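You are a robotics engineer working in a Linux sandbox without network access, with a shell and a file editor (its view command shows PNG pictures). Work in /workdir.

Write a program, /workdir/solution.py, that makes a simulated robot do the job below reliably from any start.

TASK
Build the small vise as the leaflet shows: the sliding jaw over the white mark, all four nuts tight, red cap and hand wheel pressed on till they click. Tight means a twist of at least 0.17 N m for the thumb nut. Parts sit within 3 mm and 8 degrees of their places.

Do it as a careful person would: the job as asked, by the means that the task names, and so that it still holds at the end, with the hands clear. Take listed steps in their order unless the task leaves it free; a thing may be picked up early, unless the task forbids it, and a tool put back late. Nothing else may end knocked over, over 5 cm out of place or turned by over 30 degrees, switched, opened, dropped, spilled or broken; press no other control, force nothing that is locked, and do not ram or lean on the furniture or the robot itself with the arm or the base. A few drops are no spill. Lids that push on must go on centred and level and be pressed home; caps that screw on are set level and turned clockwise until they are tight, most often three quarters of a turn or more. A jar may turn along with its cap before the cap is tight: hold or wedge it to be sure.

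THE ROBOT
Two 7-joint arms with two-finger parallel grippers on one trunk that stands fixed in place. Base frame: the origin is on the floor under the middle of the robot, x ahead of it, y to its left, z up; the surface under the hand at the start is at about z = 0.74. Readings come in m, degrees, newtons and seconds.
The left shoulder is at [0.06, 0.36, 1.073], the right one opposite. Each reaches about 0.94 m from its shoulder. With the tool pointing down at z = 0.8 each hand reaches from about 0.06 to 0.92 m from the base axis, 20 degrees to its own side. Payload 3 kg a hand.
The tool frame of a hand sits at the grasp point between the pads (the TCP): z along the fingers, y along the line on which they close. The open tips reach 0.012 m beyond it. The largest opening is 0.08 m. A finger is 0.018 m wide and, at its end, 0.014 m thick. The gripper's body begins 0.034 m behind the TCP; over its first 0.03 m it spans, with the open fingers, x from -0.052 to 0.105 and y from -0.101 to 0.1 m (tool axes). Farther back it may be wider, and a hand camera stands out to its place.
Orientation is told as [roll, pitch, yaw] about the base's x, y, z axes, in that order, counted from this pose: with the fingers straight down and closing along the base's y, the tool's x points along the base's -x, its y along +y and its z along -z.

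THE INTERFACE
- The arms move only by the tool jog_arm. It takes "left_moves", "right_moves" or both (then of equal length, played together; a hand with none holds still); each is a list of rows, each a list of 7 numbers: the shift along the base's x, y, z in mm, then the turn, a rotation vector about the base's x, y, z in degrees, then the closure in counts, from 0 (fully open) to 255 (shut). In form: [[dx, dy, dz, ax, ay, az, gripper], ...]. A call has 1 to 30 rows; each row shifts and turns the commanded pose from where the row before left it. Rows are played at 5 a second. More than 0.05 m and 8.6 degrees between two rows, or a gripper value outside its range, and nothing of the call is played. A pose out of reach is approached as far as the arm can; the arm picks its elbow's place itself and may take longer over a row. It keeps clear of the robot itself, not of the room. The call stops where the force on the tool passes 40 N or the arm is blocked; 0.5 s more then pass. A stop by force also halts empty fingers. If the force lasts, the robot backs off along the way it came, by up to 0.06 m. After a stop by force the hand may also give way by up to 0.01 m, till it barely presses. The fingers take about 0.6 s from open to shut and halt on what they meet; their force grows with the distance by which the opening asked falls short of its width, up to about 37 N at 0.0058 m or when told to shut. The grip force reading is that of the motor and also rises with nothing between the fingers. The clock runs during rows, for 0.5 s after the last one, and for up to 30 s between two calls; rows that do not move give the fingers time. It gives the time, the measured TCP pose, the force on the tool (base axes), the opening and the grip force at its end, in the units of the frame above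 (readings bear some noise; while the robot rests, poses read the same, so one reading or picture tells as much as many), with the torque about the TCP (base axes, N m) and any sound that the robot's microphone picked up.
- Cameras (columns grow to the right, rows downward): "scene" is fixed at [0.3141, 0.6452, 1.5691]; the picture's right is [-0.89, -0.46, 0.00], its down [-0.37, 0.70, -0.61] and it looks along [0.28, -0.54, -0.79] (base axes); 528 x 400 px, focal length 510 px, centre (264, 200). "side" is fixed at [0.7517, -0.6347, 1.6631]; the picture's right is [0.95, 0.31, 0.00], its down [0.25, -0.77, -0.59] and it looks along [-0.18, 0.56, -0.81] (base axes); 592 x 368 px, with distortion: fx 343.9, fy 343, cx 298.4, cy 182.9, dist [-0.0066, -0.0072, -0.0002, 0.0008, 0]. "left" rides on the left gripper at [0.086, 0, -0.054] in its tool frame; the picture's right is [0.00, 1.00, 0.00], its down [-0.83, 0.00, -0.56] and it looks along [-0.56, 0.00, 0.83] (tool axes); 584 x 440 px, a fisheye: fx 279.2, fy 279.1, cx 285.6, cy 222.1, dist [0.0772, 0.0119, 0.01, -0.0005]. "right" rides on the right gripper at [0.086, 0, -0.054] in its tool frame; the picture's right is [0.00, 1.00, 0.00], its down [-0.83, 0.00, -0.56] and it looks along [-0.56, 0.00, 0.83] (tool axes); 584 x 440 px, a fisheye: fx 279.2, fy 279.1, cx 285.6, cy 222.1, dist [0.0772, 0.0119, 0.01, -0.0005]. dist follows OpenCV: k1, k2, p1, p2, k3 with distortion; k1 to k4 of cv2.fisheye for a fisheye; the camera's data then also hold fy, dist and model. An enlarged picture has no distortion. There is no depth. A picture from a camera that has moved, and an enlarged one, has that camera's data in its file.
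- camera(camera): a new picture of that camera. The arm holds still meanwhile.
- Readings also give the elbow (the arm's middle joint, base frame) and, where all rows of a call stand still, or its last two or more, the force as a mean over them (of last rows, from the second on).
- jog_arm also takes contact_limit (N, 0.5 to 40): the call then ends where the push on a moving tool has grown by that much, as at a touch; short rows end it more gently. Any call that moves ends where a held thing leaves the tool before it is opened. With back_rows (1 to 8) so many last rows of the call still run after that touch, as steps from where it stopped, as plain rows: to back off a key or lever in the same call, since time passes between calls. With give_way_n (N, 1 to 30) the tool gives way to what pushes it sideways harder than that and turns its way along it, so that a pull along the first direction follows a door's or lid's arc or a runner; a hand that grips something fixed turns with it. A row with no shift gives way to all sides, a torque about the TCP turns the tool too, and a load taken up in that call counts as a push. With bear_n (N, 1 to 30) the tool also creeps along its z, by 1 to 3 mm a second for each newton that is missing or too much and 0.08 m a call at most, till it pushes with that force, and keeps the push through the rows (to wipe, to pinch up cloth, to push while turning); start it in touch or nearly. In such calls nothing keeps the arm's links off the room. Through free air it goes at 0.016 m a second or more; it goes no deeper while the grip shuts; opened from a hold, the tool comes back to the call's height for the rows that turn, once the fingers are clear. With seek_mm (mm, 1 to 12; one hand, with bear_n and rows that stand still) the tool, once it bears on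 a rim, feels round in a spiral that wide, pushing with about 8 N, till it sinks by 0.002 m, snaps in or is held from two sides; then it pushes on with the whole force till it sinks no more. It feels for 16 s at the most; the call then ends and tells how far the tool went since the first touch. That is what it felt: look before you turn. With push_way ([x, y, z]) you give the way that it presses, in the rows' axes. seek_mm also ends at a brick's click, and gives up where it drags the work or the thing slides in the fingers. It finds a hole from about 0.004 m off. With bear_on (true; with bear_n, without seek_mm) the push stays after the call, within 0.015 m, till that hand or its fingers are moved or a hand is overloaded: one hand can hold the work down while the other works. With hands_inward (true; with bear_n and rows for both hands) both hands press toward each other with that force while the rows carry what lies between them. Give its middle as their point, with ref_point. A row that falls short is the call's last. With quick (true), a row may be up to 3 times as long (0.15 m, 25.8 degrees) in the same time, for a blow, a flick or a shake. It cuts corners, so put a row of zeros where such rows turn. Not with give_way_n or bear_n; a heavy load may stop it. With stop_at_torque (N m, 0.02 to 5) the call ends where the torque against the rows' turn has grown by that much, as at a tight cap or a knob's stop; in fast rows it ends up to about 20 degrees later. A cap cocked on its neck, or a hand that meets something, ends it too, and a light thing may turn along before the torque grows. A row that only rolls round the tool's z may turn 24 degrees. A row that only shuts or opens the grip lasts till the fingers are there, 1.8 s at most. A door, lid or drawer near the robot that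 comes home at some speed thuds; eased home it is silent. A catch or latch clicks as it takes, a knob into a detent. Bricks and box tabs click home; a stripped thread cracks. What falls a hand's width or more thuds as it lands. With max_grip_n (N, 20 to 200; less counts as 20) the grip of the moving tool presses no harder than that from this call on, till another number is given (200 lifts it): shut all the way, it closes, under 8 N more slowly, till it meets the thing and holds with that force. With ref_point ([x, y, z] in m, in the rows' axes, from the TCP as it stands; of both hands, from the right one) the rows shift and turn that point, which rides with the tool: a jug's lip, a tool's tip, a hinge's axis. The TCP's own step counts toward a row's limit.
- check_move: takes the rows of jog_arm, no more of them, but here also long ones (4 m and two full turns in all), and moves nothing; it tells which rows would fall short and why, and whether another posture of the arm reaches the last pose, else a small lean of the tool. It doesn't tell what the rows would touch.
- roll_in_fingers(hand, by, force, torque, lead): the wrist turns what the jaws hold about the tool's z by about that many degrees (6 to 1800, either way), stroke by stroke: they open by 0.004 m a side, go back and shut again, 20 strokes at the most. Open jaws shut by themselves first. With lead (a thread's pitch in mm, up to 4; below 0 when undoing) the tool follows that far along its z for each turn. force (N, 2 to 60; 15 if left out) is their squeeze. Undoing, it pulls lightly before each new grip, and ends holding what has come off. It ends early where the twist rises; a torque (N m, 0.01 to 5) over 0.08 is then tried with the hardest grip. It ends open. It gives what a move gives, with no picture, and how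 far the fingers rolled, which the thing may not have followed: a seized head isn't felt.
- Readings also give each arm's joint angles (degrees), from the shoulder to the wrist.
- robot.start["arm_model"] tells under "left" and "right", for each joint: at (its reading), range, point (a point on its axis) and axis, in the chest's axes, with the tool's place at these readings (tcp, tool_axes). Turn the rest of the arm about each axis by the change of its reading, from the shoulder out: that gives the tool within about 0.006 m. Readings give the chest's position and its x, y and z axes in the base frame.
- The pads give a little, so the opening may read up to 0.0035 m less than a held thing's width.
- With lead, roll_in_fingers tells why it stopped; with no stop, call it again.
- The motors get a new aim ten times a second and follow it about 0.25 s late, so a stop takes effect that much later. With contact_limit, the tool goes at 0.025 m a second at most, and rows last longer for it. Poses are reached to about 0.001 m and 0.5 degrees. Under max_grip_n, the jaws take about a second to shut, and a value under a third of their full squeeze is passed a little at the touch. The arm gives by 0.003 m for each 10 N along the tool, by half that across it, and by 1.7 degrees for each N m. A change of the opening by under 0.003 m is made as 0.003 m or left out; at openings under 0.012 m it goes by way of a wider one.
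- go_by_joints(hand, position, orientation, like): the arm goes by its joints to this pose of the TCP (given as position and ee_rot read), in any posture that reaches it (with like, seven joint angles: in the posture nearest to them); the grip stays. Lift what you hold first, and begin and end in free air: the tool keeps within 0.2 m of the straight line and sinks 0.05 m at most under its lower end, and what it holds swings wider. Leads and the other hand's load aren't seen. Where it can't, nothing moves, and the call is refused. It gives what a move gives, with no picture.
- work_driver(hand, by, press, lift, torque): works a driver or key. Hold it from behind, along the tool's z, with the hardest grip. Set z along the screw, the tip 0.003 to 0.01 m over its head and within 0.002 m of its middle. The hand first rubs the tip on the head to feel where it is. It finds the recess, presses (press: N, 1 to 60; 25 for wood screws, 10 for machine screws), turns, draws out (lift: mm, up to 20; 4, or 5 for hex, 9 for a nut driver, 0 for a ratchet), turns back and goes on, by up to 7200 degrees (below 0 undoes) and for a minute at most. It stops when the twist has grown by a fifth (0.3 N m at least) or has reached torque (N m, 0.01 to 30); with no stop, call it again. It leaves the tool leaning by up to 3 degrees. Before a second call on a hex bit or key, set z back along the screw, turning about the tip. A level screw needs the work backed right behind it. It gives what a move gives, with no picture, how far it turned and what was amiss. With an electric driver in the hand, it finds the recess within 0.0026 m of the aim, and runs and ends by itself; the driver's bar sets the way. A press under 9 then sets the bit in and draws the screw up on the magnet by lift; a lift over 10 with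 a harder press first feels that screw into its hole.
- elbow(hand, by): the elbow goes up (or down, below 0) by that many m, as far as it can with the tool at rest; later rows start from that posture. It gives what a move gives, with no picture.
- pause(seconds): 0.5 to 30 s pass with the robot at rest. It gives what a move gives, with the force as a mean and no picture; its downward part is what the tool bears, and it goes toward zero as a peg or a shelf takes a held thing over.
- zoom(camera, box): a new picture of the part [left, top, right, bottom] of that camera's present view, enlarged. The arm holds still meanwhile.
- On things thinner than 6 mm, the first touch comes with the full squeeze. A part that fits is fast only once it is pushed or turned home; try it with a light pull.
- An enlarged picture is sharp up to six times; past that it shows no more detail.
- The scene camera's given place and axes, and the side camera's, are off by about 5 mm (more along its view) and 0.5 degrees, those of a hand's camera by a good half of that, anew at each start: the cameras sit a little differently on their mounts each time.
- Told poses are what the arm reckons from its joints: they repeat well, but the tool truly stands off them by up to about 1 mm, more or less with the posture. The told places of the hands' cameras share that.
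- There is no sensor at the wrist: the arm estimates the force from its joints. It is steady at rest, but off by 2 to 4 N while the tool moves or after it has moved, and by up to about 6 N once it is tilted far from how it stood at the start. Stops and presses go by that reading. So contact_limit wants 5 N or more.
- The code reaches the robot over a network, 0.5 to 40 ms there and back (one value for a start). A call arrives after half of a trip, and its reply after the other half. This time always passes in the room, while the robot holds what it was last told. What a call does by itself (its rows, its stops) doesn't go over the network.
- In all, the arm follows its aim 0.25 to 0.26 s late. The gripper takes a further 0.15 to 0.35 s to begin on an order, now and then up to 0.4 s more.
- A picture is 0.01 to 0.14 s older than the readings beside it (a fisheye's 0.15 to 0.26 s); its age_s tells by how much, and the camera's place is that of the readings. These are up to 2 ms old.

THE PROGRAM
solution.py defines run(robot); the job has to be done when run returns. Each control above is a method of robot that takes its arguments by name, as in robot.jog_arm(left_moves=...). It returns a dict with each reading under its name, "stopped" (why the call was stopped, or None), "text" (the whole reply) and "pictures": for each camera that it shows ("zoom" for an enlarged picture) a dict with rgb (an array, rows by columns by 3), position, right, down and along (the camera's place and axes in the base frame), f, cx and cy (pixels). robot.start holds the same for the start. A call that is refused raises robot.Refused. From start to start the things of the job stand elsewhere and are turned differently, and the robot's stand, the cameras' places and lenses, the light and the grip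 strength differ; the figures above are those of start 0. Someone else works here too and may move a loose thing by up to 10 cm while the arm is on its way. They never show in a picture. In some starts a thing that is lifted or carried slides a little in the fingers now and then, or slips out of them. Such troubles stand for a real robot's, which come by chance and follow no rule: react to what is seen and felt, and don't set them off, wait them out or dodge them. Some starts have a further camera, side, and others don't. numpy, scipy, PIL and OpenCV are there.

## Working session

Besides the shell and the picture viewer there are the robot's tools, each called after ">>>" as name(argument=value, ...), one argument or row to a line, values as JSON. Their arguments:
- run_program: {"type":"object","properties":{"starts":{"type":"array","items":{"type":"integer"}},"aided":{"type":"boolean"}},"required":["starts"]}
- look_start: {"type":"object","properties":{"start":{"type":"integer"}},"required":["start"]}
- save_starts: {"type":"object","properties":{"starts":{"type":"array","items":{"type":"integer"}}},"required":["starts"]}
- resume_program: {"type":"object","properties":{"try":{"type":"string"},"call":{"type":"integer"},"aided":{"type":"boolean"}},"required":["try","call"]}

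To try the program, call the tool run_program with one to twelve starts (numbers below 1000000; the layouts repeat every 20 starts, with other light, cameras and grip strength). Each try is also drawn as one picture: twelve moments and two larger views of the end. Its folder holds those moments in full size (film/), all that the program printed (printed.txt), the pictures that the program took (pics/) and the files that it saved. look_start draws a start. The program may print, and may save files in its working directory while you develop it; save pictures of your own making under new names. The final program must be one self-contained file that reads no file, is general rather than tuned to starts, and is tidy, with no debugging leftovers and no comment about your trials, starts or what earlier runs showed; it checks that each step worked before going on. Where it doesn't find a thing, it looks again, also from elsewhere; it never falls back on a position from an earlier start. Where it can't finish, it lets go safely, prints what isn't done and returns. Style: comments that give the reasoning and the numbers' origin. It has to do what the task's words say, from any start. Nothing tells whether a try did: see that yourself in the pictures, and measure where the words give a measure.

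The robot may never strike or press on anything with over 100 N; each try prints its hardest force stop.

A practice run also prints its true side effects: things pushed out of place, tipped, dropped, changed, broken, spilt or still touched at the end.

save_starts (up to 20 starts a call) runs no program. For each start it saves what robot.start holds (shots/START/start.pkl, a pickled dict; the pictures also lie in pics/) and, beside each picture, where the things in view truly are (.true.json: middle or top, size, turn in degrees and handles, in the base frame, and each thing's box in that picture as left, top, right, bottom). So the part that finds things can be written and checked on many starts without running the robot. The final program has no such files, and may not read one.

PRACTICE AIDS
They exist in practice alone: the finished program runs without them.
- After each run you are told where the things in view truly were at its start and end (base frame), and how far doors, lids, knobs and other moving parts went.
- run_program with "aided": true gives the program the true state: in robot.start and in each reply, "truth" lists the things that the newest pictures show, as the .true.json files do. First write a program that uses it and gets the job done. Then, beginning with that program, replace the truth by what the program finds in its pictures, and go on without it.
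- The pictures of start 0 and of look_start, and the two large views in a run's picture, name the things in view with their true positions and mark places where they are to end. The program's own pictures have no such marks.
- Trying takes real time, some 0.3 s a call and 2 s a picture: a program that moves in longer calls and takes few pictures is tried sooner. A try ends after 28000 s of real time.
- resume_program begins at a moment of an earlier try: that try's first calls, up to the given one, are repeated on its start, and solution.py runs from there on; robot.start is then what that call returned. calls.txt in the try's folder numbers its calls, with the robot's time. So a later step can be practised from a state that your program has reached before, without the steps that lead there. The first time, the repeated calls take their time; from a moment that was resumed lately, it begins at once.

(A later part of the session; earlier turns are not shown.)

```bash
cd /workdir && cat src/00_head.py src/10_geometry.py src/20_shapes.py
```

```text
"""Builds the small vise in the order of its leaflet.

Every thing is found by fitting a model of its edges to pictures of the hand cameras.
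"""
from copy import copy
from dataclasses import dataclass, field, replace
from functools import cached_property, lru_cache
from operator import itemgetter

import cv2
import numpy as np
from numpy.linalg import inv, norm
from scipy.spatial.transform import Rotation
# ---------------------------------------------------------------------------------------------
# Geometry. Lengths are in mm, angles in degrees, poses are 4 x 4 matrices.
# ---------------------------------------------------------------------------------------------

X, Y, Z = np.eye(3)


def frame(rot=None, at=(0, 0, 0)):
    pose = np.eye(4)
    if rot is not None:
        pose[:3, :3] = rot
    pose[:3, 3] = at
    return pose


def shift(x=0.0, y=0.0, z=0.0):
    return frame(None, (x, y, z))


def moved(poses, by):
    """The pose, or each of many, shifted along the base's axes."""
    poses = np.array(poses, float)
    poses[..., :3, 3] += by
    return poses


def turn(vector):
    return Rotation.from_rotvec(np.asarray(vector, float), degrees=True).as_matrix()


def turn_of(rot):
    return Rotation.from_matrix(rot).as_rotvec(degrees=True)


def unit(v):
    return v / (norm(v, axis=-1, keepdims=True) + 1e-12)


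def angle(a, b):
    return float(np.degrees(np.arccos(np.clip(unit(a) @ unit(b), -1, 1))))


def wrap(degrees):
    return (degrees + 180) % 360 - 180


def swing(a, b):
    """The smallest turn that takes direction a to direction b."""
    axis = np.cross(a, b)
    if norm(axis) < 1e-9:
        axis = np.cross(a, X if abs(a[0]) < 0.9 else Y)
    return turn(unit(axis) * angle(a, b))


def heading(v):
    return np.degrees(np.arctan2(v[..., 1], v[..., 0]))


def yaw_of(rot):
    """The turn about z that is left when a rotation's lean is taken away."""
    return np.degrees(np.arctan2(rot[..., 1, 0] - rot[..., 0, 1], rot[..., 0, 0] + rot[..., 1, 1]))


def place(pose, points):
    return np.asarray(points, float) @ pose[:3, :3].T + pose[:3, 3]


def unplace(pose, points):
    return (np.asarray(points, float) - pose[:3, 3]) @ pose[:3, :3]


def place_each(poses, points):
    return points @ poses[:, :3, :3].transpose(0, 2, 1) + poses[:, None, :3, 3]


def grid(*axes):
    return np.stack(np.meshgrid(*axes, indexing="ij"), -1).reshape(-1, len(axes))


def sphere(count):
    """Evenly spread directions (a Fibonacci spiral)."""
    k = np.arange(count) + 0.5
    z, a = 1 - 2 * k / count, k * np.pi * (3 - 5 ** 0.5)
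    return np.c_[np.sqrt(1 - z * z) * np.cos(a), np.sqrt(1 - z * z) * np.sin(a), z]


class Shape:
    """A rigid thing: boxes and upright rods for its bulk, lines and rings for what a camera sees."""

    def __init__(self, step=2.0):
        self.step = step                                      # between the points of an edge
        self.boxes, self.rods = np.zeros((0, 2, 3)), np.zeros((0, 5))
        self.points, self.tangents = np.zeros((0, 3)), np.zeros((0, 3))
        self.outlined = []                                    # rods whose flanks show as edges

    def box(self, x, y, z):
        self.boxes = np.r_[self.boxes, [np.sort([x, y, z]).T]]
        return self

    def rod(self, radius, z, at=(0, 0), outline=True):
        self.rods = np.r_[self.rods, [[*at, radius, *z]]]
        if outline:
            self.outlined.append((*at, radius, *z))
        return self

    def _spread(self, length):
        count = max(1, round(length / self.step))
        return (np.arange(count)[:, None] + 0.5) / count

    def line(self, *corners):
        for a, b in zip(np.array(corners[:-1], float), np.array(corners[1:], float)):
            points = a + self._spread(norm(b - a)) * (b - a)
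            self.points = np.r_[self.points, points]
            self.tangents = np.r_[self.tangents, np.tile(unit(b - a), (len(points), 1))]
        return self

    def loop(self, corners, z):
        return self.line(*[(x, y, z) for x, y in list(corners) + [corners[0]]])

    def uprights(self, corners, z):
        for x, y in corners:
            self.line((x, y, z[0]), (x, y, z[1]))
        return self

    def prism(self, corners, z):
        return self.loop(corners, z[0]).loop(corners, z[1]).uprights(corners, z)

    def ring(self, radius, z, at=(0, 0), count=12):
        a = 2 * np.pi * self._spread(max(2 * np.pi * radius, count * self.step))
        self.points = np.r_[self.points, np.c_[radius * np.cos(a), radius * np.sin(a), 0 * a] + [*at, z]]
        self.tangents = np.r_[self.tangents, np.c_[-np.sin(a), np.cos(a), 0 * a]]
        return self

    def edges(self, eye):
        """Points and directions of the edges that show from eye (in the shape's own frame)."""
        points, tangents = [self.points], [self.tangents]
        for x, y, radius, z0, z1 in self.outlined:
            away = eye[:2] - (x, y)
            if norm(away) > 0.25 * norm(eye):                 # seen end-on, a flank is no edge
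                z = z0 + self._spread(z1 - z0) * (z1 - z0)
                for side in (-1, 1):
                    a = np.arctan2(away[1], away[0]) + side * np.arccos(min(1, radius / norm(away)))
                    points.append(np.c_[0 * z + x + radius * np.cos(a), 0 * z + y + radius * np.sin(a), z])
                    tangents.append(np.tile(Z, (len(z), 1)))
        points, tangents = np.vstack(points), np.vstack(tangents)
        shown = ~self.hides(points, eye, -0.25)
        shown &= np.abs(np.sum(unit(eye - points) * tangents, 1)) < 0.95
        return points[shown], tangents[shown]

    @lru_cache(maxsize=4000)
    def sketch(self, *way):
        """Some 80 points of the edges that show from afar that way, with their directions."""
        points, tangents = self.edges(self.middle + 350 * unit(np.array(way, float)))
        picked = np.int32(np.linspace(0, len(points) - 1, 80))
        return np.float32([points[picked], tangents[picked]])

    def hides(self, points, eye, grow):
        """Which points' lines of sight pass through the bulk, grown by so much."""
        ray = eye - points + 1e-9
        hidden = np.zeros(len(points), bool)
        if len(self.boxes):
            a = (self.boxes[:, None, 0] - grow - points) / ray
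            b = (self.boxes[:, None, 1] + grow - points) / ray
            first, last = np.minimum(a, b).max(2), np.maximum(a, b).min(2)
            hidden |= (np.maximum(first, 0) < np.minimum(last, 1)).any(0)
        if len(self.rods):
            off = points[:, :2] - self.rods[:, None, :2]
            qa, qb = np.sum(ray[:, :2] ** 2, 1), np.sum(off * ray[:, :2], 2)
            root = qb ** 2 - qa * (np.sum(off ** 2, 2) - (self.rods[:, 2:3] + grow) ** 2)
            root = np.sqrt(np.maximum(root, 0))
            a = (self.rods[:, 3:4] - grow - points[:, 2]) / ray[:, 2]
            b = (self.rods[:, 4:5] + grow - points[:, 2]) / ray[:, 2]
            first = np.maximum(np.maximum((-qb - root) / qa, np.minimum(a, b)), 0)
            hidden |= (first < np.minimum(np.minimum((-qb + root) / qa, np.maximum(a, b)), 1)).any(0)
        return hidden

    def distance(self, points):
        """Signed distance of points from the bulk; beside edges it comes out a little short."""
        x, y, z = np.float32(points).T.copy()
        best = np.full(x.shape, np.inf, np.float32)
        for (x0, y0, z0), (x1, y1, z1) in self.boxes.tolist():
            level = np.maximum(np.maximum(x0 - x, x - x1), np.maximum(y0 - y, y - y1))
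            best = np.minimum(best, np.maximum(level, np.maximum(z0 - z, z - z1)))
        for cx, cy, radius, z0, z1 in self.rods.tolist():
            level = np.sqrt((x - cx) ** 2 + (y - cy) ** 2) - radius
            best = np.minimum(best, np.maximum(level, np.maximum(z0 - z, z - z1)))
        return best.T

    def surface(self, step):
        """Points about so far apart all over the bulk's outside."""
        def ticks(a, b):
            return np.linspace(a, b, int(np.ceil((b - a) / step)) + 1)

        points = [grid(*[ticks(a, b) for a, b in box.T]) for box in self.boxes]
        for x, y, radius, z0, z1 in self.rods:
            for r in ticks(0, radius):
                a, z = grid(np.linspace(0, 2 * np.pi, 4 * int(1 + 1.6 * r / step), endpoint=False), ticks(z0, z1)).T
                points.append(np.c_[x + r * np.cos(a), y + r * np.sin(a), z])
        points = np.unique(np.vstack(points).round(3), axis=0)
        return points[self.distance(points) > -0.01]

    @cached_property
    def skin(self):
        return self.surface(2 * self.step) if len(self.boxes) + len(self.rods) else self.points

    @cached_property
    def tips(self):
        """Points along the edges of its boxes and the rims of its rods: where it would touch a flat thing."""
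        ring = np.array([turn(a * Z) @ X for a in range(0, 360, 30)])
        points = [radius * ring + (x, y, z) for x, y, radius, *ends in self.rods for z in ends]
        for box in self.boxes:
            for k in range(3):
                ticks = np.linspace(*box[:, k], int(2 + np.sqrt(np.ptp(box[:, k])) / 2.5))
                points.append(grid(*[ticks if i == k else box[:, i] for i in range(3)]))
        return np.unique(np.vstack(points), axis=0)

    @cached_property
    def middle(self):
        return (self.skin.min(0) + self.skin.max(0)) / 2

    @cached_property
    def corners(self):
        return grid(*np.c_[self.skin.min(0), self.skin.max(0)])

    @cached_property
    def radius(self):
        return norm(self.skin - self.middle, axis=1).max()


class Group(Shape):
    """Shapes that move as one; members are pairs of a shape and its pose in the group."""

    def __init__(self, members):
        super().__init__()
        self.members = members
        self.skin = np.vstack([place(pose, shape.skin) for shape, pose in members])

    def edges(self, eye):
        found = [(pose, *shape.edges(unplace(pose, eye))) for shape, pose in self.members]
        points = np.vstack([place(pose, points) for pose, points, _ in found])
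        tangents = np.vstack([tangents @ pose[:3, :3].T for pose, _, tangents in found])
        hidden = np.any([shape.hides(unplace(pose, points), unplace(pose, eye), -1.0) for shape, pose in self.members], 0)
        return points[~hidden], tangents[~hidden]


def oblong(x, y):
    return [(-x, -y), (x, -y), (x, y), (-x, y)]


def mirrored(half):
    """A closed outline from its half on the +y side."""
    return list(half) + [(x, -y) for x, y in half[::-1]]
# ---------------------------------------------------------------------------------------------
# The things' shapes. Their sizes were measured in close-up pictures, to about 0.2 mm.
# ---------------------------------------------------------------------------------------------

TABLE = 740.0        # the top's height, as the task tells it
BOARD = 16.0         # the boards' thickness
WAYS = 42.0          # the bed's top above the table
STUD_X, STUD_Y = 84.0, 26.0
SEAT = 29.2          # the floor of the spindle's two seats
MARK = 24.0          # the tip of the white mark on the bed's flank, from the bed's middle


def bed_shape():
    """Origin under its middle, x towards the short studs."""
    top, floor = 41.3, 12.2
    s = Shape(3.0).box((-100, 100), (-42, 42), (0, floor)).box((-100, -82.5), (-42, 42), (0, top))
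    s.box((-100, -66.4), (-42, 42), (0, SEAT)).box((67.1, 100), (-42, 42), (0, SEAT))
    s.loop(oblong(100, 41.8), 1.5).uprights(oblong(100, 41.8), (1.5, top))
    for k in (-1, 1):
        s.box((-100, 100), (22 * k, 42 * k), (0, top)).box((67.1, 100), (11.3 * k, 42 * k), (0, top))
        for x in ((-100, -66.4), (67.1, 78.6), (88.7, 100)):
            s.box(x, (7.1 * k, 42 * k), (0, top))
        s.loop([(-99.8, 23.1 * k), (99.8, 23.1 * k), (99.8, 41.2 * k), (-99.8, 41.2 * k)], WAYS)
        for rim in ([(-100, 23), (-100, 0)], [(-66.4, 22), (-66.4, 7.1), (-82.5, 7.1), (-82.5, 0)],
                    [(67.1, 22), (67.1, 7.1), (78.6, 7.1), (78.6, 11.3), (88.7, 11.3), (88.7, 7.1),
                     (100, 7.1), (100, 23)]):
            s.line(*[(x, y * k, top) for x, y in rim])
        for x, tip in ((-STUD_X, 79), (STUD_X, 63)):
            s.rod(2.9, (top, tip - 0.6), (x, STUD_Y * k)).ring(2.5, tip, (x, STUD_Y * k))
    return s


def spindle_shape():
    """Origin in the collar, z towards the stub."""
    s = Shape(6.0).rod(6, (-163.5, -148)).rod(5.4, (-148, -19)).rod(6, (-19, 29))
    s.rod(10, (-4, 4)).rod(3.9, (29, 47.5))
    for radius, z in ((6, -163.5), (5.8, -148), (5.8, -19), (10, -4), (10, 4), (6, 29), (3.9, 47.5)):
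        s.ring(radius, z, count=24)
    return s


def cradle_shape():
    """The two cradles on the jaw board, in the frame of the spindle that lies in them."""
    return Shape(2.0).box((-12, 12), (-14, 0), (-133, -122)).box((-12, 12), (-14, 0), (-23, -12))


def jaw_shape(back, front, holes, bore):
    """Origin under the holes, x towards the T-slot, which is 8 deep behind lips of 3."""
    s = Shape(2.5).box((back, front - 8), (-40, 40), (0, 30)).box((back, front), (-40, 40), (0, 6))
    corners = mirrored([(back, 40), (front, 40)])
    s.loop(corners, 0).uprights(corners, (0, 30))
    s.loop(mirrored([(back, 40), (front, 40), (front, 23.7), (front - 3, 23.7), (front - 3, 28.6),
                     (front - 8, 28.6)]), 30)
    s.line((front, -23.7, 30), (front, -23.7, 6), (front, 23.7, 6), (front, 23.7, 30))
    for k in (-1, 1):
        s.box((back, front), (28.6 * k, 40 * k), (0, 30)).box((front - 3, front), (23.7 * k, 40 * k), (0, 30))
    for y in holes:
        s.ring(bore, 30, (0, y)).ring(bore, 0, (0, y))
    return s


def keep_shape():
    s = Shape(2.5).box((-16, 16), (-40, 40), (0, 14)).prism(oblong(15.9, 40), (0, 14))
    for y in (-STUD_Y, STUD_Y):
        s.ring(3.8, 14, (0, y)).ring(3.8, 0, (0, y))
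    return s


def saddle_shape():
    """Origin under the post, its slot along x."""
    s = Shape(2.0).box((-13, 13), (-21.5, 21.5), (25.5, 32.4)).box((-11.8, 11.8), (-20.3, 20.3), (25.5, 33.6))
    s.rod(6, (33.6, 64.5)).ring(6, 33.6).ring(6, 64.5).ring(4.5, 66)
    s.loop(oblong(13, 21.5), 32.4).loop(oblong(11.8, 20.3), 33.6)
    for k in (-1, 1):
        s.box((-13, 13), (6.4 * k, 21.5 * k), (0, 32.4)).line((-13, 21.5 * k, 0.8), (13, 21.5 * k, 0.8))
        s.line(*[(13 * k, y, z) for y, z in ((-21.5, 32.4), (-21.5, 0.8), (-6.4, 0.8), (-6.4, 25.5),
                                             (6.4, 25.5), (6.4, 0.8), (21.5, 0.8), (21.5, 32.4))])
    return s


def face_shape():
    """Origin under the back of the flange, x towards the side that grips."""
    s = Shape(2.0).box((0, 3.5), (-28, 28), (0, 24)).box((0, 11.9), (-23, 23), (0, 24))
    return s.prism(mirrored([(0, 28), (3.5, 28), (3.5, 23), (11.9, 23)]), (0, 24))


def nut_shape():
    """Origin under the hub."""
    s = Shape(1.5).rod(12, (5, 15)).rod(7.4, (0, 5))
    for radius, z in ((12, 15), (12, 5), (7.4, 5), (7.4, 0), (4.05, 15), (4.05, 0)):
        s.ring(radius, z)
    return s


def cap_shape():
    """Origin in its mouth."""
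    s = Shape(1.5).rod(11, (0, 12)).rod(9, (0, 14), outline=False)
    return s.ring(11, 0).ring(11, 12).ring(9, 14).ring(6.5, 0)


def wheel_shape():
    """Origin in the mouth of the hub."""
    s = Shape(2.5).rod(26.7, (13.5, 24.5)).rod(25.2, (12, 26), outline=False).rod(9.5, (0, 12))
    for radius, z in ((26.7, 13.5), (26.7, 24.5), (25.2, 12), (25.2, 26), (9.5, 0), (9.5, 12), (5, 0), (9, 26)):
        s.ring(radius, z)
    return s


def board_shape(x, y):
    return Shape(5.0).box((-x, x), (-y, y), (0, BOARD)).prism(oblong(x, y), (0, BOARD))


def leaflet_shape():
    """An A3 card with its stand behind it. Origin in its lower edge, z up its slant."""
    return Shape(10.0).box((-6, 240), (-217, 217), (0, 303))


@lru_cache(maxsize=None)
def hand_shape(gap, whole=True):
    """The hand in its tool frame, from the task's figures and side views of it.

    Less than whole, it is just what the hand's own camera sees."""
    s = Shape(4.0).box((-20, 20), (-102, 102), (-100, -34))
    for k in (-1, 1):
        for width, thick, z in ((9.2, 14.5, (-7, 12)), (10, 19, (-15, -7)), (10.5, 23, (-23, -15)),
                                (10.5, 27, (-34, -23))):
            s.box((-width, width), (k * gap / 2, k * (gap / 2 + thick)), z)
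    if whole:
        s.box((-52, -20), (-17, 17), (-100, -47)).box((66, 106), (-22, 22), (-100, -47))
        s.box((-32, 90), (-32, 32), (-125, -70)).box((-45, 45), (-90, 90), (-170, -100))
        s.rod(95, (-300, -170))
    return s


def finger_edges(gap):
    """The lines of the fingers and of the hand's body that show well in its camera."""
    s = Shape(3.0).line((18, -45, -36.1), (18, 45, -36.1))
    s.step = 1.0                                              # the one long line is not to outvote the fingers
    for a, b in (((9.55, 1.5, 8.67), (9.71, 13.0, 8.75)), ((9.55, 9.46, 7.5), (9.67, 9.41, -6.0)),
                 ((8.5, 8.05, -6.83), (-6.0, 7.99, -6.91)), ((-7.07, 7.3, -6.97), (-6.98, 1.0, -6.83)),
                 ((9.33, 14.44, 7.0), (9.6, 14.39, -6.0)), ((9.77, 14.0, -6.88), (9.9, 10.0, -6.97)),
                 ((-8.32, 8.86, -8.32), (-9.49, 16.43, -21.38))):
        for k in (-1, 1):
            s.line(*[(x, k * (y + gap / 2), z) for x, y, z in (a, b)])
    return s
```

```bash
cd /workdir && cat src/70_job.py
```

```text
# ---------------------------------------------------------------------------------------------
# The job.
# ---------------------------------------------------------------------------------------------

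# Places from which a hand's camera overlooks its half of the table; at the first one it is out of the way.
LOOKOUTS = np.array([(420, 520, 1100), (420, 150, 1080), (640, 330, 1060)])
TOUCH = 8.0          # N; the force reading wanders by up to 4 N while the arm moves
TIGHT = 0.25         # N m; half as much again as the task asks, since the reading is an estimate


class Trouble(Exception):
    """Something is not as expected. The hands are then freed, and the table is looked over anew."""


def demand(condition, trouble):
    if not condition:
        raise Trouble(trouble)


class Job:
    def __init__(self, robot):
        self.scene, self.arms = Scene(), [Arm(robot, "left"), Arm(robot, "right")]
        self.planner = Planner(self.scene, self.arms)
        self.move = None                                               # the one whose part is in a hand
        self.fresh = False                                             # whether the scene is up to date

    # --- getting about ---

    def route(self, arm, start, goal, move=None):
        """Goals that lead up, round the shoulder and down again, on the lowest way that is clear."""
        shapes = [(hand_shape(round(arm.opening if move is None else move.width)), np.eye(4))]
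        shapes += [(move.thing.shape, inv(move.hold))] if move else []
        # Things may have been moved since they were seen; none is higher than the saddle on its board (82).
        floor = TABLE + (90 if norm((goal - start)[:2, 3]) > 60 else 20)
        best, widest = [goal], -np.inf
        for height, inset in sorted(grid(np.arange(0, 280, 35), (0, 100)), key=sum):
            ends = [moved(pose, max(floor + height - min(place(pose @ inner, shape.tips)[:, 2].min() for shape, inner in shapes), 0) * Z)
                    for pose in (start, goal)]
            way = [ends[0], *arm.arc(*[arm.drawn_in(pose, inset) for pose in ends]), ends[1]]
            poses = np.array(arm.path(way[0], way[1:]))
            clear = min(np.min(self.scene.room(shape, poses @ inner, [move and move.thing], 20)) for shape, inner in shapes)
            clear -= 20 * np.isinf(arm.strain(poses)).any()
            if clear > widest + 1:
                best, widest = way + [goal], clear
            if clear >= 15:
                break
        log('  route', arm.side, round(float(widest), 1), height, inset) if widest < 15 else 0  #DEBUG
        return best

    def travel(self, arm, goal):
        for other in self.arms:
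            if other is not arm:
                self.park(other)
        demand(arm.go(*self.route(arm, arm.aim, goal, self.move)), "the arm was stopped on its way")

    def park(self, arm):
        goal = tool_down(LOOKOUTS[0] * (1, arm.sign, 1), 0)
        if norm(goal - arm.pose) > 5:
            arm.go(*(self.route(arm, arm.aim, goal) if self.scene.chart else [goal]))
        if arm.twisted and norm(goal - arm.pose) < 20:
            arm.untwist()

    # --- looking ---

    def survey(self):
        """Finds everything anew, in pictures from three places over each half of the table."""
        for arm in self.arms:
            self.park(arm)
        views = []
        for arm in self.arms:
            arm.grip(OPEN)
            if arm.camera is CAMERA:
                arm.calibrate()
            for at in LOOKOUTS:
                arm.go(tool_down(at * (1, arm.sign, 1), 0))
                views += arm.overlook()
            arm.go(tool_down(LOOKOUTS[0] * (1, arm.sign, 1), 0))
        self.scene.update(views)
        debug_survey(self, views)  #DEBUG
        demand(self.scene.bed, "the bed is not in sight")

    def inspect(self, arm, thing):
        """Takes a close look at a loose part before it is gripped."""
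        kind, others = thing.kind, self.scene.solids(thing)
        view = arm.look(place(thing.pose, thing.shape.corners)[:, None] + 14 * sphere(8))
        pose, share = fit(thing.shape, thing.pose, [view], others, 3, (2, 2, 1.5, 4, 4, 6))
        share += 0.03                                                  # what was seen before counts for a little
        usual = angle(thing.pose[:3, :3] @ kind.ups[0], Z) < 10
        for stage in range(3):
            if stage < 2 - usual or share < 1.2 * kind.enough:
                pose, share = max((pose, share), locate(kind, thing.middle, [view], others, stage, (10, 10, 4)), key=second)
        debug_inspect(self, arm, view, thing, pose, share)  #DEBUG
        demand(share > kind.enough, "it is no longer where it was seen")
        # One picture tells little about distance; the ground that the part rests on tells the rest.
        rest = settled(kind, pose, self.scene.level(place(pose, thing.shape.middle)))
        if rest is not None:
            pose, _ = fit(thing.shape, rest, [view], others, 3, (4, 4, 0.3, 0.3, 0.3, 5))
        log('   settled', rest is not None, ps(pose))  #DEBUG
        thing.pose = unspun(kind, pose)

    def follow_vise(self, view, others):
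        """Brings the vise's pose up to date; it is loose on the table. Tells whether it showed."""
        vise, now = self.scene.vise(), self.scene.bed[0].pose
        flat = frame(turn(yaw_of(now) * Z), (*now[:2, 3], TABLE))
        guesses = search(vise, [flat @ frame(turn(a * Z)) for a in range(-4, 5, 2)], [view],
                         grid(*[np.arange(-12, 13, 2)] * 2, [0]), 2, 2)
        found = [fit(vise, guess, [view], others, 3, (4, 4, 1, 0.3, 0.3, 2)) for guess in [flat, *guesses]]
        pose, share = found[0] if found[0][1] > 0.85 * max(map(second, found)) else max(found, key=second)
        log('   vise', ps(inv(now) @ pose), [round(f[1], 2) for f in found], 'z', round(pose[2, 3], 1))  #DEBUG
        if share > 0.3:
            self.scene.move_vise(pose)
        return share > 0.3

    def sight(self, move, step):
        """Measures in one picture how the part lies in the hand and where its seat is. Tells whether the vise showed."""
        arm, thing, scene = move.arm, move.thing, self.scene
        seat = step.target(scene)[0]
        view = arm.look(np.r_[place(arm.aim @ inv(move.hold), thing.shape.corners), place(seat, thing.shape.corners),
                              place(seat, thing.shape.middle + grid((-45, 45), (-45, 45), [0]))])
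        demand(arm.gap > move.width - 5, "it has slipped from the fingers")
        # Between flat pads a part can only slide along them and turn about the line on which they close.
        thing.pose = arm.pose @ inv(move.hold)
        prior = thing.pose  #DEBUG
        firm = fit(thing.shape, thing.pose, [view], (), 2, (1.5, 0.5, 1, 1, 2, 1), arm.pose)
        slid = [fit(thing.shape, pose, [view], (), 3, (3, 0.5, 3, 1, 6, 1), arm.pose)
                for pose in search(thing.shape, [arm.pose @ frame(turn(a * Y)) @ inv(move.hold) for a in range(-20, 21, 4)],
                                   [view], grid(np.arange(-8, 9), [0], np.arange(-3, 9)) @ arm.pose[:3, :3].T, 1.5, 3)]
        pose, share = firm if firm[1] > (0.6 if thing.kind is SPINDLE else 0.88) * max(map(second, slid)) else max(slid, key=second)
        log('   in hand', ps(inv(arm.pose) @ pose @ move.hold), round(firm[1], 2), [round(f[1], 2) for f in slid])  #DEBUG
        thing.pose, move.hold = pose, inv(pose) @ arm.pose
        shown, host = self.follow_vise(view, [thing]), step.host_in(scene)
        if host.kind is not BED:
            before = host.pose  #DEBUG
            host.pose, _ = fit(host.shape, host.pose, [view], scene.solids(host), 2.5, (2, 2, 0.4, 0.3, 0.3, 2))
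            log('   host', ps(inv(before) @ host.pose), round(_, 2))  #DEBUG
        debug_shot(view, [(thing.shape, thing.pose, ()), (scene.vise(), scene.bed[0].pose, [thing])], 'sight', kind=thing.kind.name, prior=prior)  #DEBUG
        return shown

    def check(self, arm, thing, step):
        """Looks whether the part has come to rest in its seat; then it counts as built."""
        scene = self.scene
        thing.pose = step.target(scene)[0]
        view = arm.look(place(thing.pose, thing.shape.corners)[:, None] + 30 * sphere(8))
        self.follow_vise(view, [thing])
        seat, way = step.target(scene)
        # Its host leaves it free along the way in, and the saddle along the spindle too.
        pivot = frame(swing(-Z, step.way), step.kind.shape.middle @ step.pose[:3, :3].T + step.pose[:3, 3])
        pivot, loose = step.host_in(scene).pose @ pivot, 1 + 3 * (step.kind is SADDLE)
        shifts = grid(np.arange(-loose, loose + 1), (-1, 0, 1), np.arange(-2, step.depth + 4)) @ pivot[:3, :3].T
        found = [fit(thing.shape, pose, [view], scene.solids(thing), 2, (loose, 1, 3, 2, 2, 3), pivot)
                 for pose in [seat, *search(thing.shape, [seat], [view], shifts, 1.5, 3)]]
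        pose, share = found[0] if found[0][1] > 0.9 * max(map(second, found)) else max(found, key=second)
        off = place(pose, thing.shape.middle) - place(seat, thing.shape.middle)
        tilt = angle(pose[:3, 2], seat[:3, 2]) if step.kind.twins is SPINS else norm(turn_of(pose[:3, :3] @ seat[:3, :3].T))
        log('   check', off @ pivot[:3, :3], 'tilt', round(tilt, 1), [round(f[1], 2) for f in found])  #DEBUG
        debug_shot(view, [(thing.shape, pose, scene.solids(thing)), (scene.vise(), scene.bed[0].pose, [thing])], 'check', kind=thing.kind.name, prior=seat)  #DEBUG
        thing.pose = pose
        demand(share > 0.25 and norm(off) < 2.2 and tilt < 5, "it does not sit in its place")
        thing.pose = frame(turn(yaw_of(pose[:3, :3] @ seat[:3, :3].T) * Z) @ seat[:3, :3], seat[:3, 3] + off - off @ way * way)
        scene.loose.remove(thing)
        scene.built.append(thing)

    # --- handling ---

    def take(self, move):
        """From over the part, goes in with the fingers as wide as there is room for, and grips it."""
        arm = move.arm
        openings = np.minimum(move.width + np.array([16, 12, 8, SPREAD]), OPEN)
        rooms = [self.scene.room(hand_shape(opening), move.pick[None], [move.thing], 2.5)[0][0] for opening in openings]
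        self.travel(arm, move.pick @ shift(z=-HOVER))
        arm.grip(openings[np.argmax(rooms)])
        demand(arm.go(move.pick, step=6, contact_limit=TOUCH + 2), "the fingers met something")
        arm.rest()
        self.move = move
        arm.grip(0)
        arm.rest()
        st(arm, '  gripped')  #DEBUG
        demand(move.width - 4 < arm.gap < move.width + 2, "the fingers did not close on it")
        missed = frame(None, unplace(move.pick, arm.pose[:3, 3]) * (1, 0, 1))      # the pads centre it across
        move.hold, move.put = move.hold @ missed, move.put @ missed

    def lift(self, move):
        demand(move.arm.go(moved(move.arm.aim, 25 * Z), step=6), "it did not come up")

    def let_go(self, spread):
        """Opens the fingers a little and draws them off, to where the camera has a good view."""
        move, self.move = self.move, None
        arm = move.arm
        move.thing.pose = arm.pose @ inv(move.hold)
        arm.grip(min(move.width + spread, OPEN))
        arm.go(arm.aim @ shift(z=-16), step=4)
        arm.go(arm.aim @ shift(z=16 - HOVER), step=20)
        arm.grip(OPEN)

    def set_down(self, move):
        """Puts the part down at move.put, to be taken anew."""
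        arm, thing, kind = move.arm, move.thing, move.thing.kind
        put = move.put @ inv(move.hold)
        level = self.scene.level(place(put, thing.shape.middle))
        goal = moved(move.put, max(level + 0.5 - place(put, thing.shape.tips)[:, 2].min(), 0) * Z)
        self.travel(arm, moved(goal, 25 * Z))
        arm.go(goal, step=3, contact_limit=TOUCH)
        st(arm, '  set down')  #DEBUG
        demand(arm.pose[2, 3] < goal[2, 3] + 6, "something lies where it was to be put down")
        self.let_go(12)
        rest = settled(kind, thing.pose, level, 25)
        thing.pose = unspun(kind, thing.pose if rest is None else rest)
        self.inspect(arm, thing)

    def install(self, move, step):
        """Lines the part up over its seat, twice, and eases it in."""
        arm, scene = move.arm, self.scene
        move.hold = inv(step.target(scene, step.short)[0]) @ move.put   # told from the twin that matches the seat

        def tool(back):
            return step.target(scene, back)[0] @ move.hold

        def advance():
            """Goes on till the part touches. Gives what is left of its way."""
            arm.go(tool(step.short - 3), step=2, contact_limit=TOUCH)
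            arm.rest()
            st(arm, '  advanced', tool(step.short))  #DEBUG
            return (tool(step.short) - arm.pose)[:3, 3] @ step.target(scene)[1]

        self.travel(arm, moved(tool(step.depth + 12), step.rise * Z))
        demand(self.sight(move, step), "the vise is no longer where it was seen")
        for _ in range(3):
            demand(arm.go(tool(step.depth + 3), step=5, contact_limit=TOUCH + 2) if not step.rise else arm.go(
                moved(tool(step.depth + 6), 5 * Z), tool(step.depth + 3), step=5, contact_limit=TOUCH + 2), "it met something over its seat")
            self.sight(move, step)
            arm.go(tool(step.depth + 1.5), step=1)
            arm.rest()
            st(arm, '  lined up', tool(step.depth + 1.5))  #DEBUG
            if advance() < 2.5:
                return
            arm.play([arm.aim] * 5, bear_n=TOUCH + 2, seek_mm=3, push_way=step.target(scene)[1].tolist())
            if advance() < max(2.5, (step.depth - step.short) / 3):
                return
            arm.go(moved(arm.aim, ((tool(step.depth + 3) - arm.aim)[:3, 3] @ step.target(scene)[1]) * step.target(scene)[1]), step=4)
        raise Trouble("it does not go in")

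    def press(self, arm, way):
        """Presses in steps of 2 mm (about 6 N each) till the click is heard."""
        start, arm.heard = arm.aim, ""
        for _ in range(9):
            arm.go(moved(arm.aim, 2 * way), step=1)
            arm.wait()
            st(arm, '  press', start)  #DEBUG
            if arm.heard or abs(arm.force @ way) > 33:
                break
        clicked = "snap" in arm.heard or "click" in arm.heard
        arm.go(moved(arm.aim, (arm.pose - arm.aim)[:3, 3] @ way * way - abs(arm.force @ way) / 8 * way), step=2)
        demand(clicked, "it did not click")

    def tighten(self, move, step):
        """Runs the nut down its M6 thread (pitch 1) till the robot feels the twist."""
        arm, left = move.arm, step.short
        seated = tool_down(place(step.target(self.scene)[0], (0, 0, 16.5)), yaw_of(move.put[:3, :3] @ DOWN))
        for _ in range(5):
            left -= arm.roll(by=1080, force=15, torque=TIGHT, lead=1.0 if left > 0 else 0) / 360
            tight = "twist" in arm.text
            st(arm, f'  rolled {left:.1f}', seated)  #DEBUG
            # The hand lags behind the lead and may be left at the end of its last joint.
            arm.go(moved(seated, max(left, 0) * Z * (not tight)), step=8.3)
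            if tight:
                break
        demand(tight, "it does not get tight")
        # For a margin, the hardest grip goes on over more than one flute of the rim.
        arm.grip(0)
        arm.play([arm.aim @ frame(turn(a * Z)) for a in range(3, 70, 3)], stop_at_torque=1.5 * TIGHT)
        st(arm, '  twisted', seated)  #DEBUG

    # --- the steps ---

    def prepare(self, step):
        """Plans the next move, and plans it again on a close look at its part."""
        things = [thing for thing in self.scene.loose if thing.kind is step.kind]
        demand(things, "it is not in sight")
        move = self.planner.plan(things, step)
        if move and move.arm.twisted:
            self.park(move.arm)
        for _ in range(3):
            demand(move, "no hand can take it and fit it")
            debug_move(move)  #DEBUG
            arm, hover = move.arm, move.pick @ shift(z=-HOVER)
            self.travel(arm, hover)
            arm.grip(OPEN)
            self.inspect(arm, move.thing)
            move = self.planner.plan([move.thing], step)
            if move and move.arm is arm and norm((move.pick @ shift(z=-HOVER) - hover)[:3] * (50, 50, 50, 1)) < 60:
                break
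        demand(move, "no hand can take it and fit it")
        debug_move(move)  #DEBUG
        return move

    def build(self, step):
        """Brings one part to its seat, by way of other rests if need be."""
        for _ in range(4):
            move = self.prepare(step)
            try:
                self.take(move)
                self.lift(move)
                if not move.final:
                    self.set_down(move)
                    continue
                self.install(move, step)
                if step.kind is NUT:
                    self.tighten(move, step)
                if step.kind in (CAP, WHEEL):
                    self.press(move.arm, step.target(self.scene)[1])
                self.let_go(step.spread + 5 * (step.kind is not SPINDLE))
                return self.check(move.arm, move.thing, step)
            except Trouble:
                self.planner.avoided += [move.pick, move.put]
                raise
        raise Trouble("it does not come to lie so that it can be fitted")

    def slide_bed(self, steps):
        """Drags the bed by a side wall till a hand can get at every seat."""
        for _ in range(3):
            move = self.planner.drag(steps)
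            if move is None:
                return
            debug_move(move)  #DEBUG
            self.take(move)
            move.arm.go(move.put, step=8)
            st(move.arm, '  dragged', move.put)  #DEBUG
            move.thing = copy(move.thing)
            self.let_go(10)
            self.survey()

    def free_hands(self):
        """A part that is still held goes back to where it was taken from."""
        move = self.move
        if move:
            arm = move.arm
            if arm.gap > move.width - 5 and move.thing.kind is not BED and norm(arm.pose - move.pick) > 5:
                if arm.go(*self.route(arm, arm.aim, moved(move.pick, 25 * Z), move), step=20):
                    arm.go(move.pick, step=3, contact_limit=TOUCH)
            self.let_go(8)
        for arm in self.arms:
            if arm.pose[2, 3] < TABLE + 80:
                arm.go(arm.aim @ shift(z=-40), step=8)
            self.park(arm)

    def finish(self):
        """Takes the steps in their order. After a trouble it looks anew and takes that step again."""
        troubles = 0
        while len(self.scene.built) < len(STEPS):
            step = STEPS[len(self.scene.built)]
            log('STEP', len(self.scene.built), step.kind.name, 'call', self.arms[0].robot.n, 'real', round(_tm.time() - self.arms[0].robot.t0), 'sim', round(self.arms[0].robot.time))  #DEBUG
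            debug_state(self)  #DEBUG
            try:
                if not self.fresh:
                    self.survey()
                    self.slide_bed(STEPS[len(self.scene.built):])
                self.fresh = True
                self.build(step)
                troubles = 0
            except Trouble as trouble:
                print(f"{step.kind.name}: {trouble}")
                log('TROUBLE', step.kind.name, trouble, 'call', self.arms[0].robot.n)  #DEBUG
                troubles, self.fresh = troubles + 1, False
                self.free_hands()
                if troubles == 3:
                    break
        self.free_hands()
        return STEPS[len(self.scene.built):]


def run(robot):
    robot = Spy(robot)  #DEBUG
    job = Job(robot)
    debug_begin(job)  #DEBUG
    left = job.finish()
    print("Not done: " + ", ".join(step.kind.name for step in left) if left else "The vise is built.")
    log('END', len(left), 'real', round(_tm.time() - robot.t0), 'sim', round(robot.time))  #DEBUG
```

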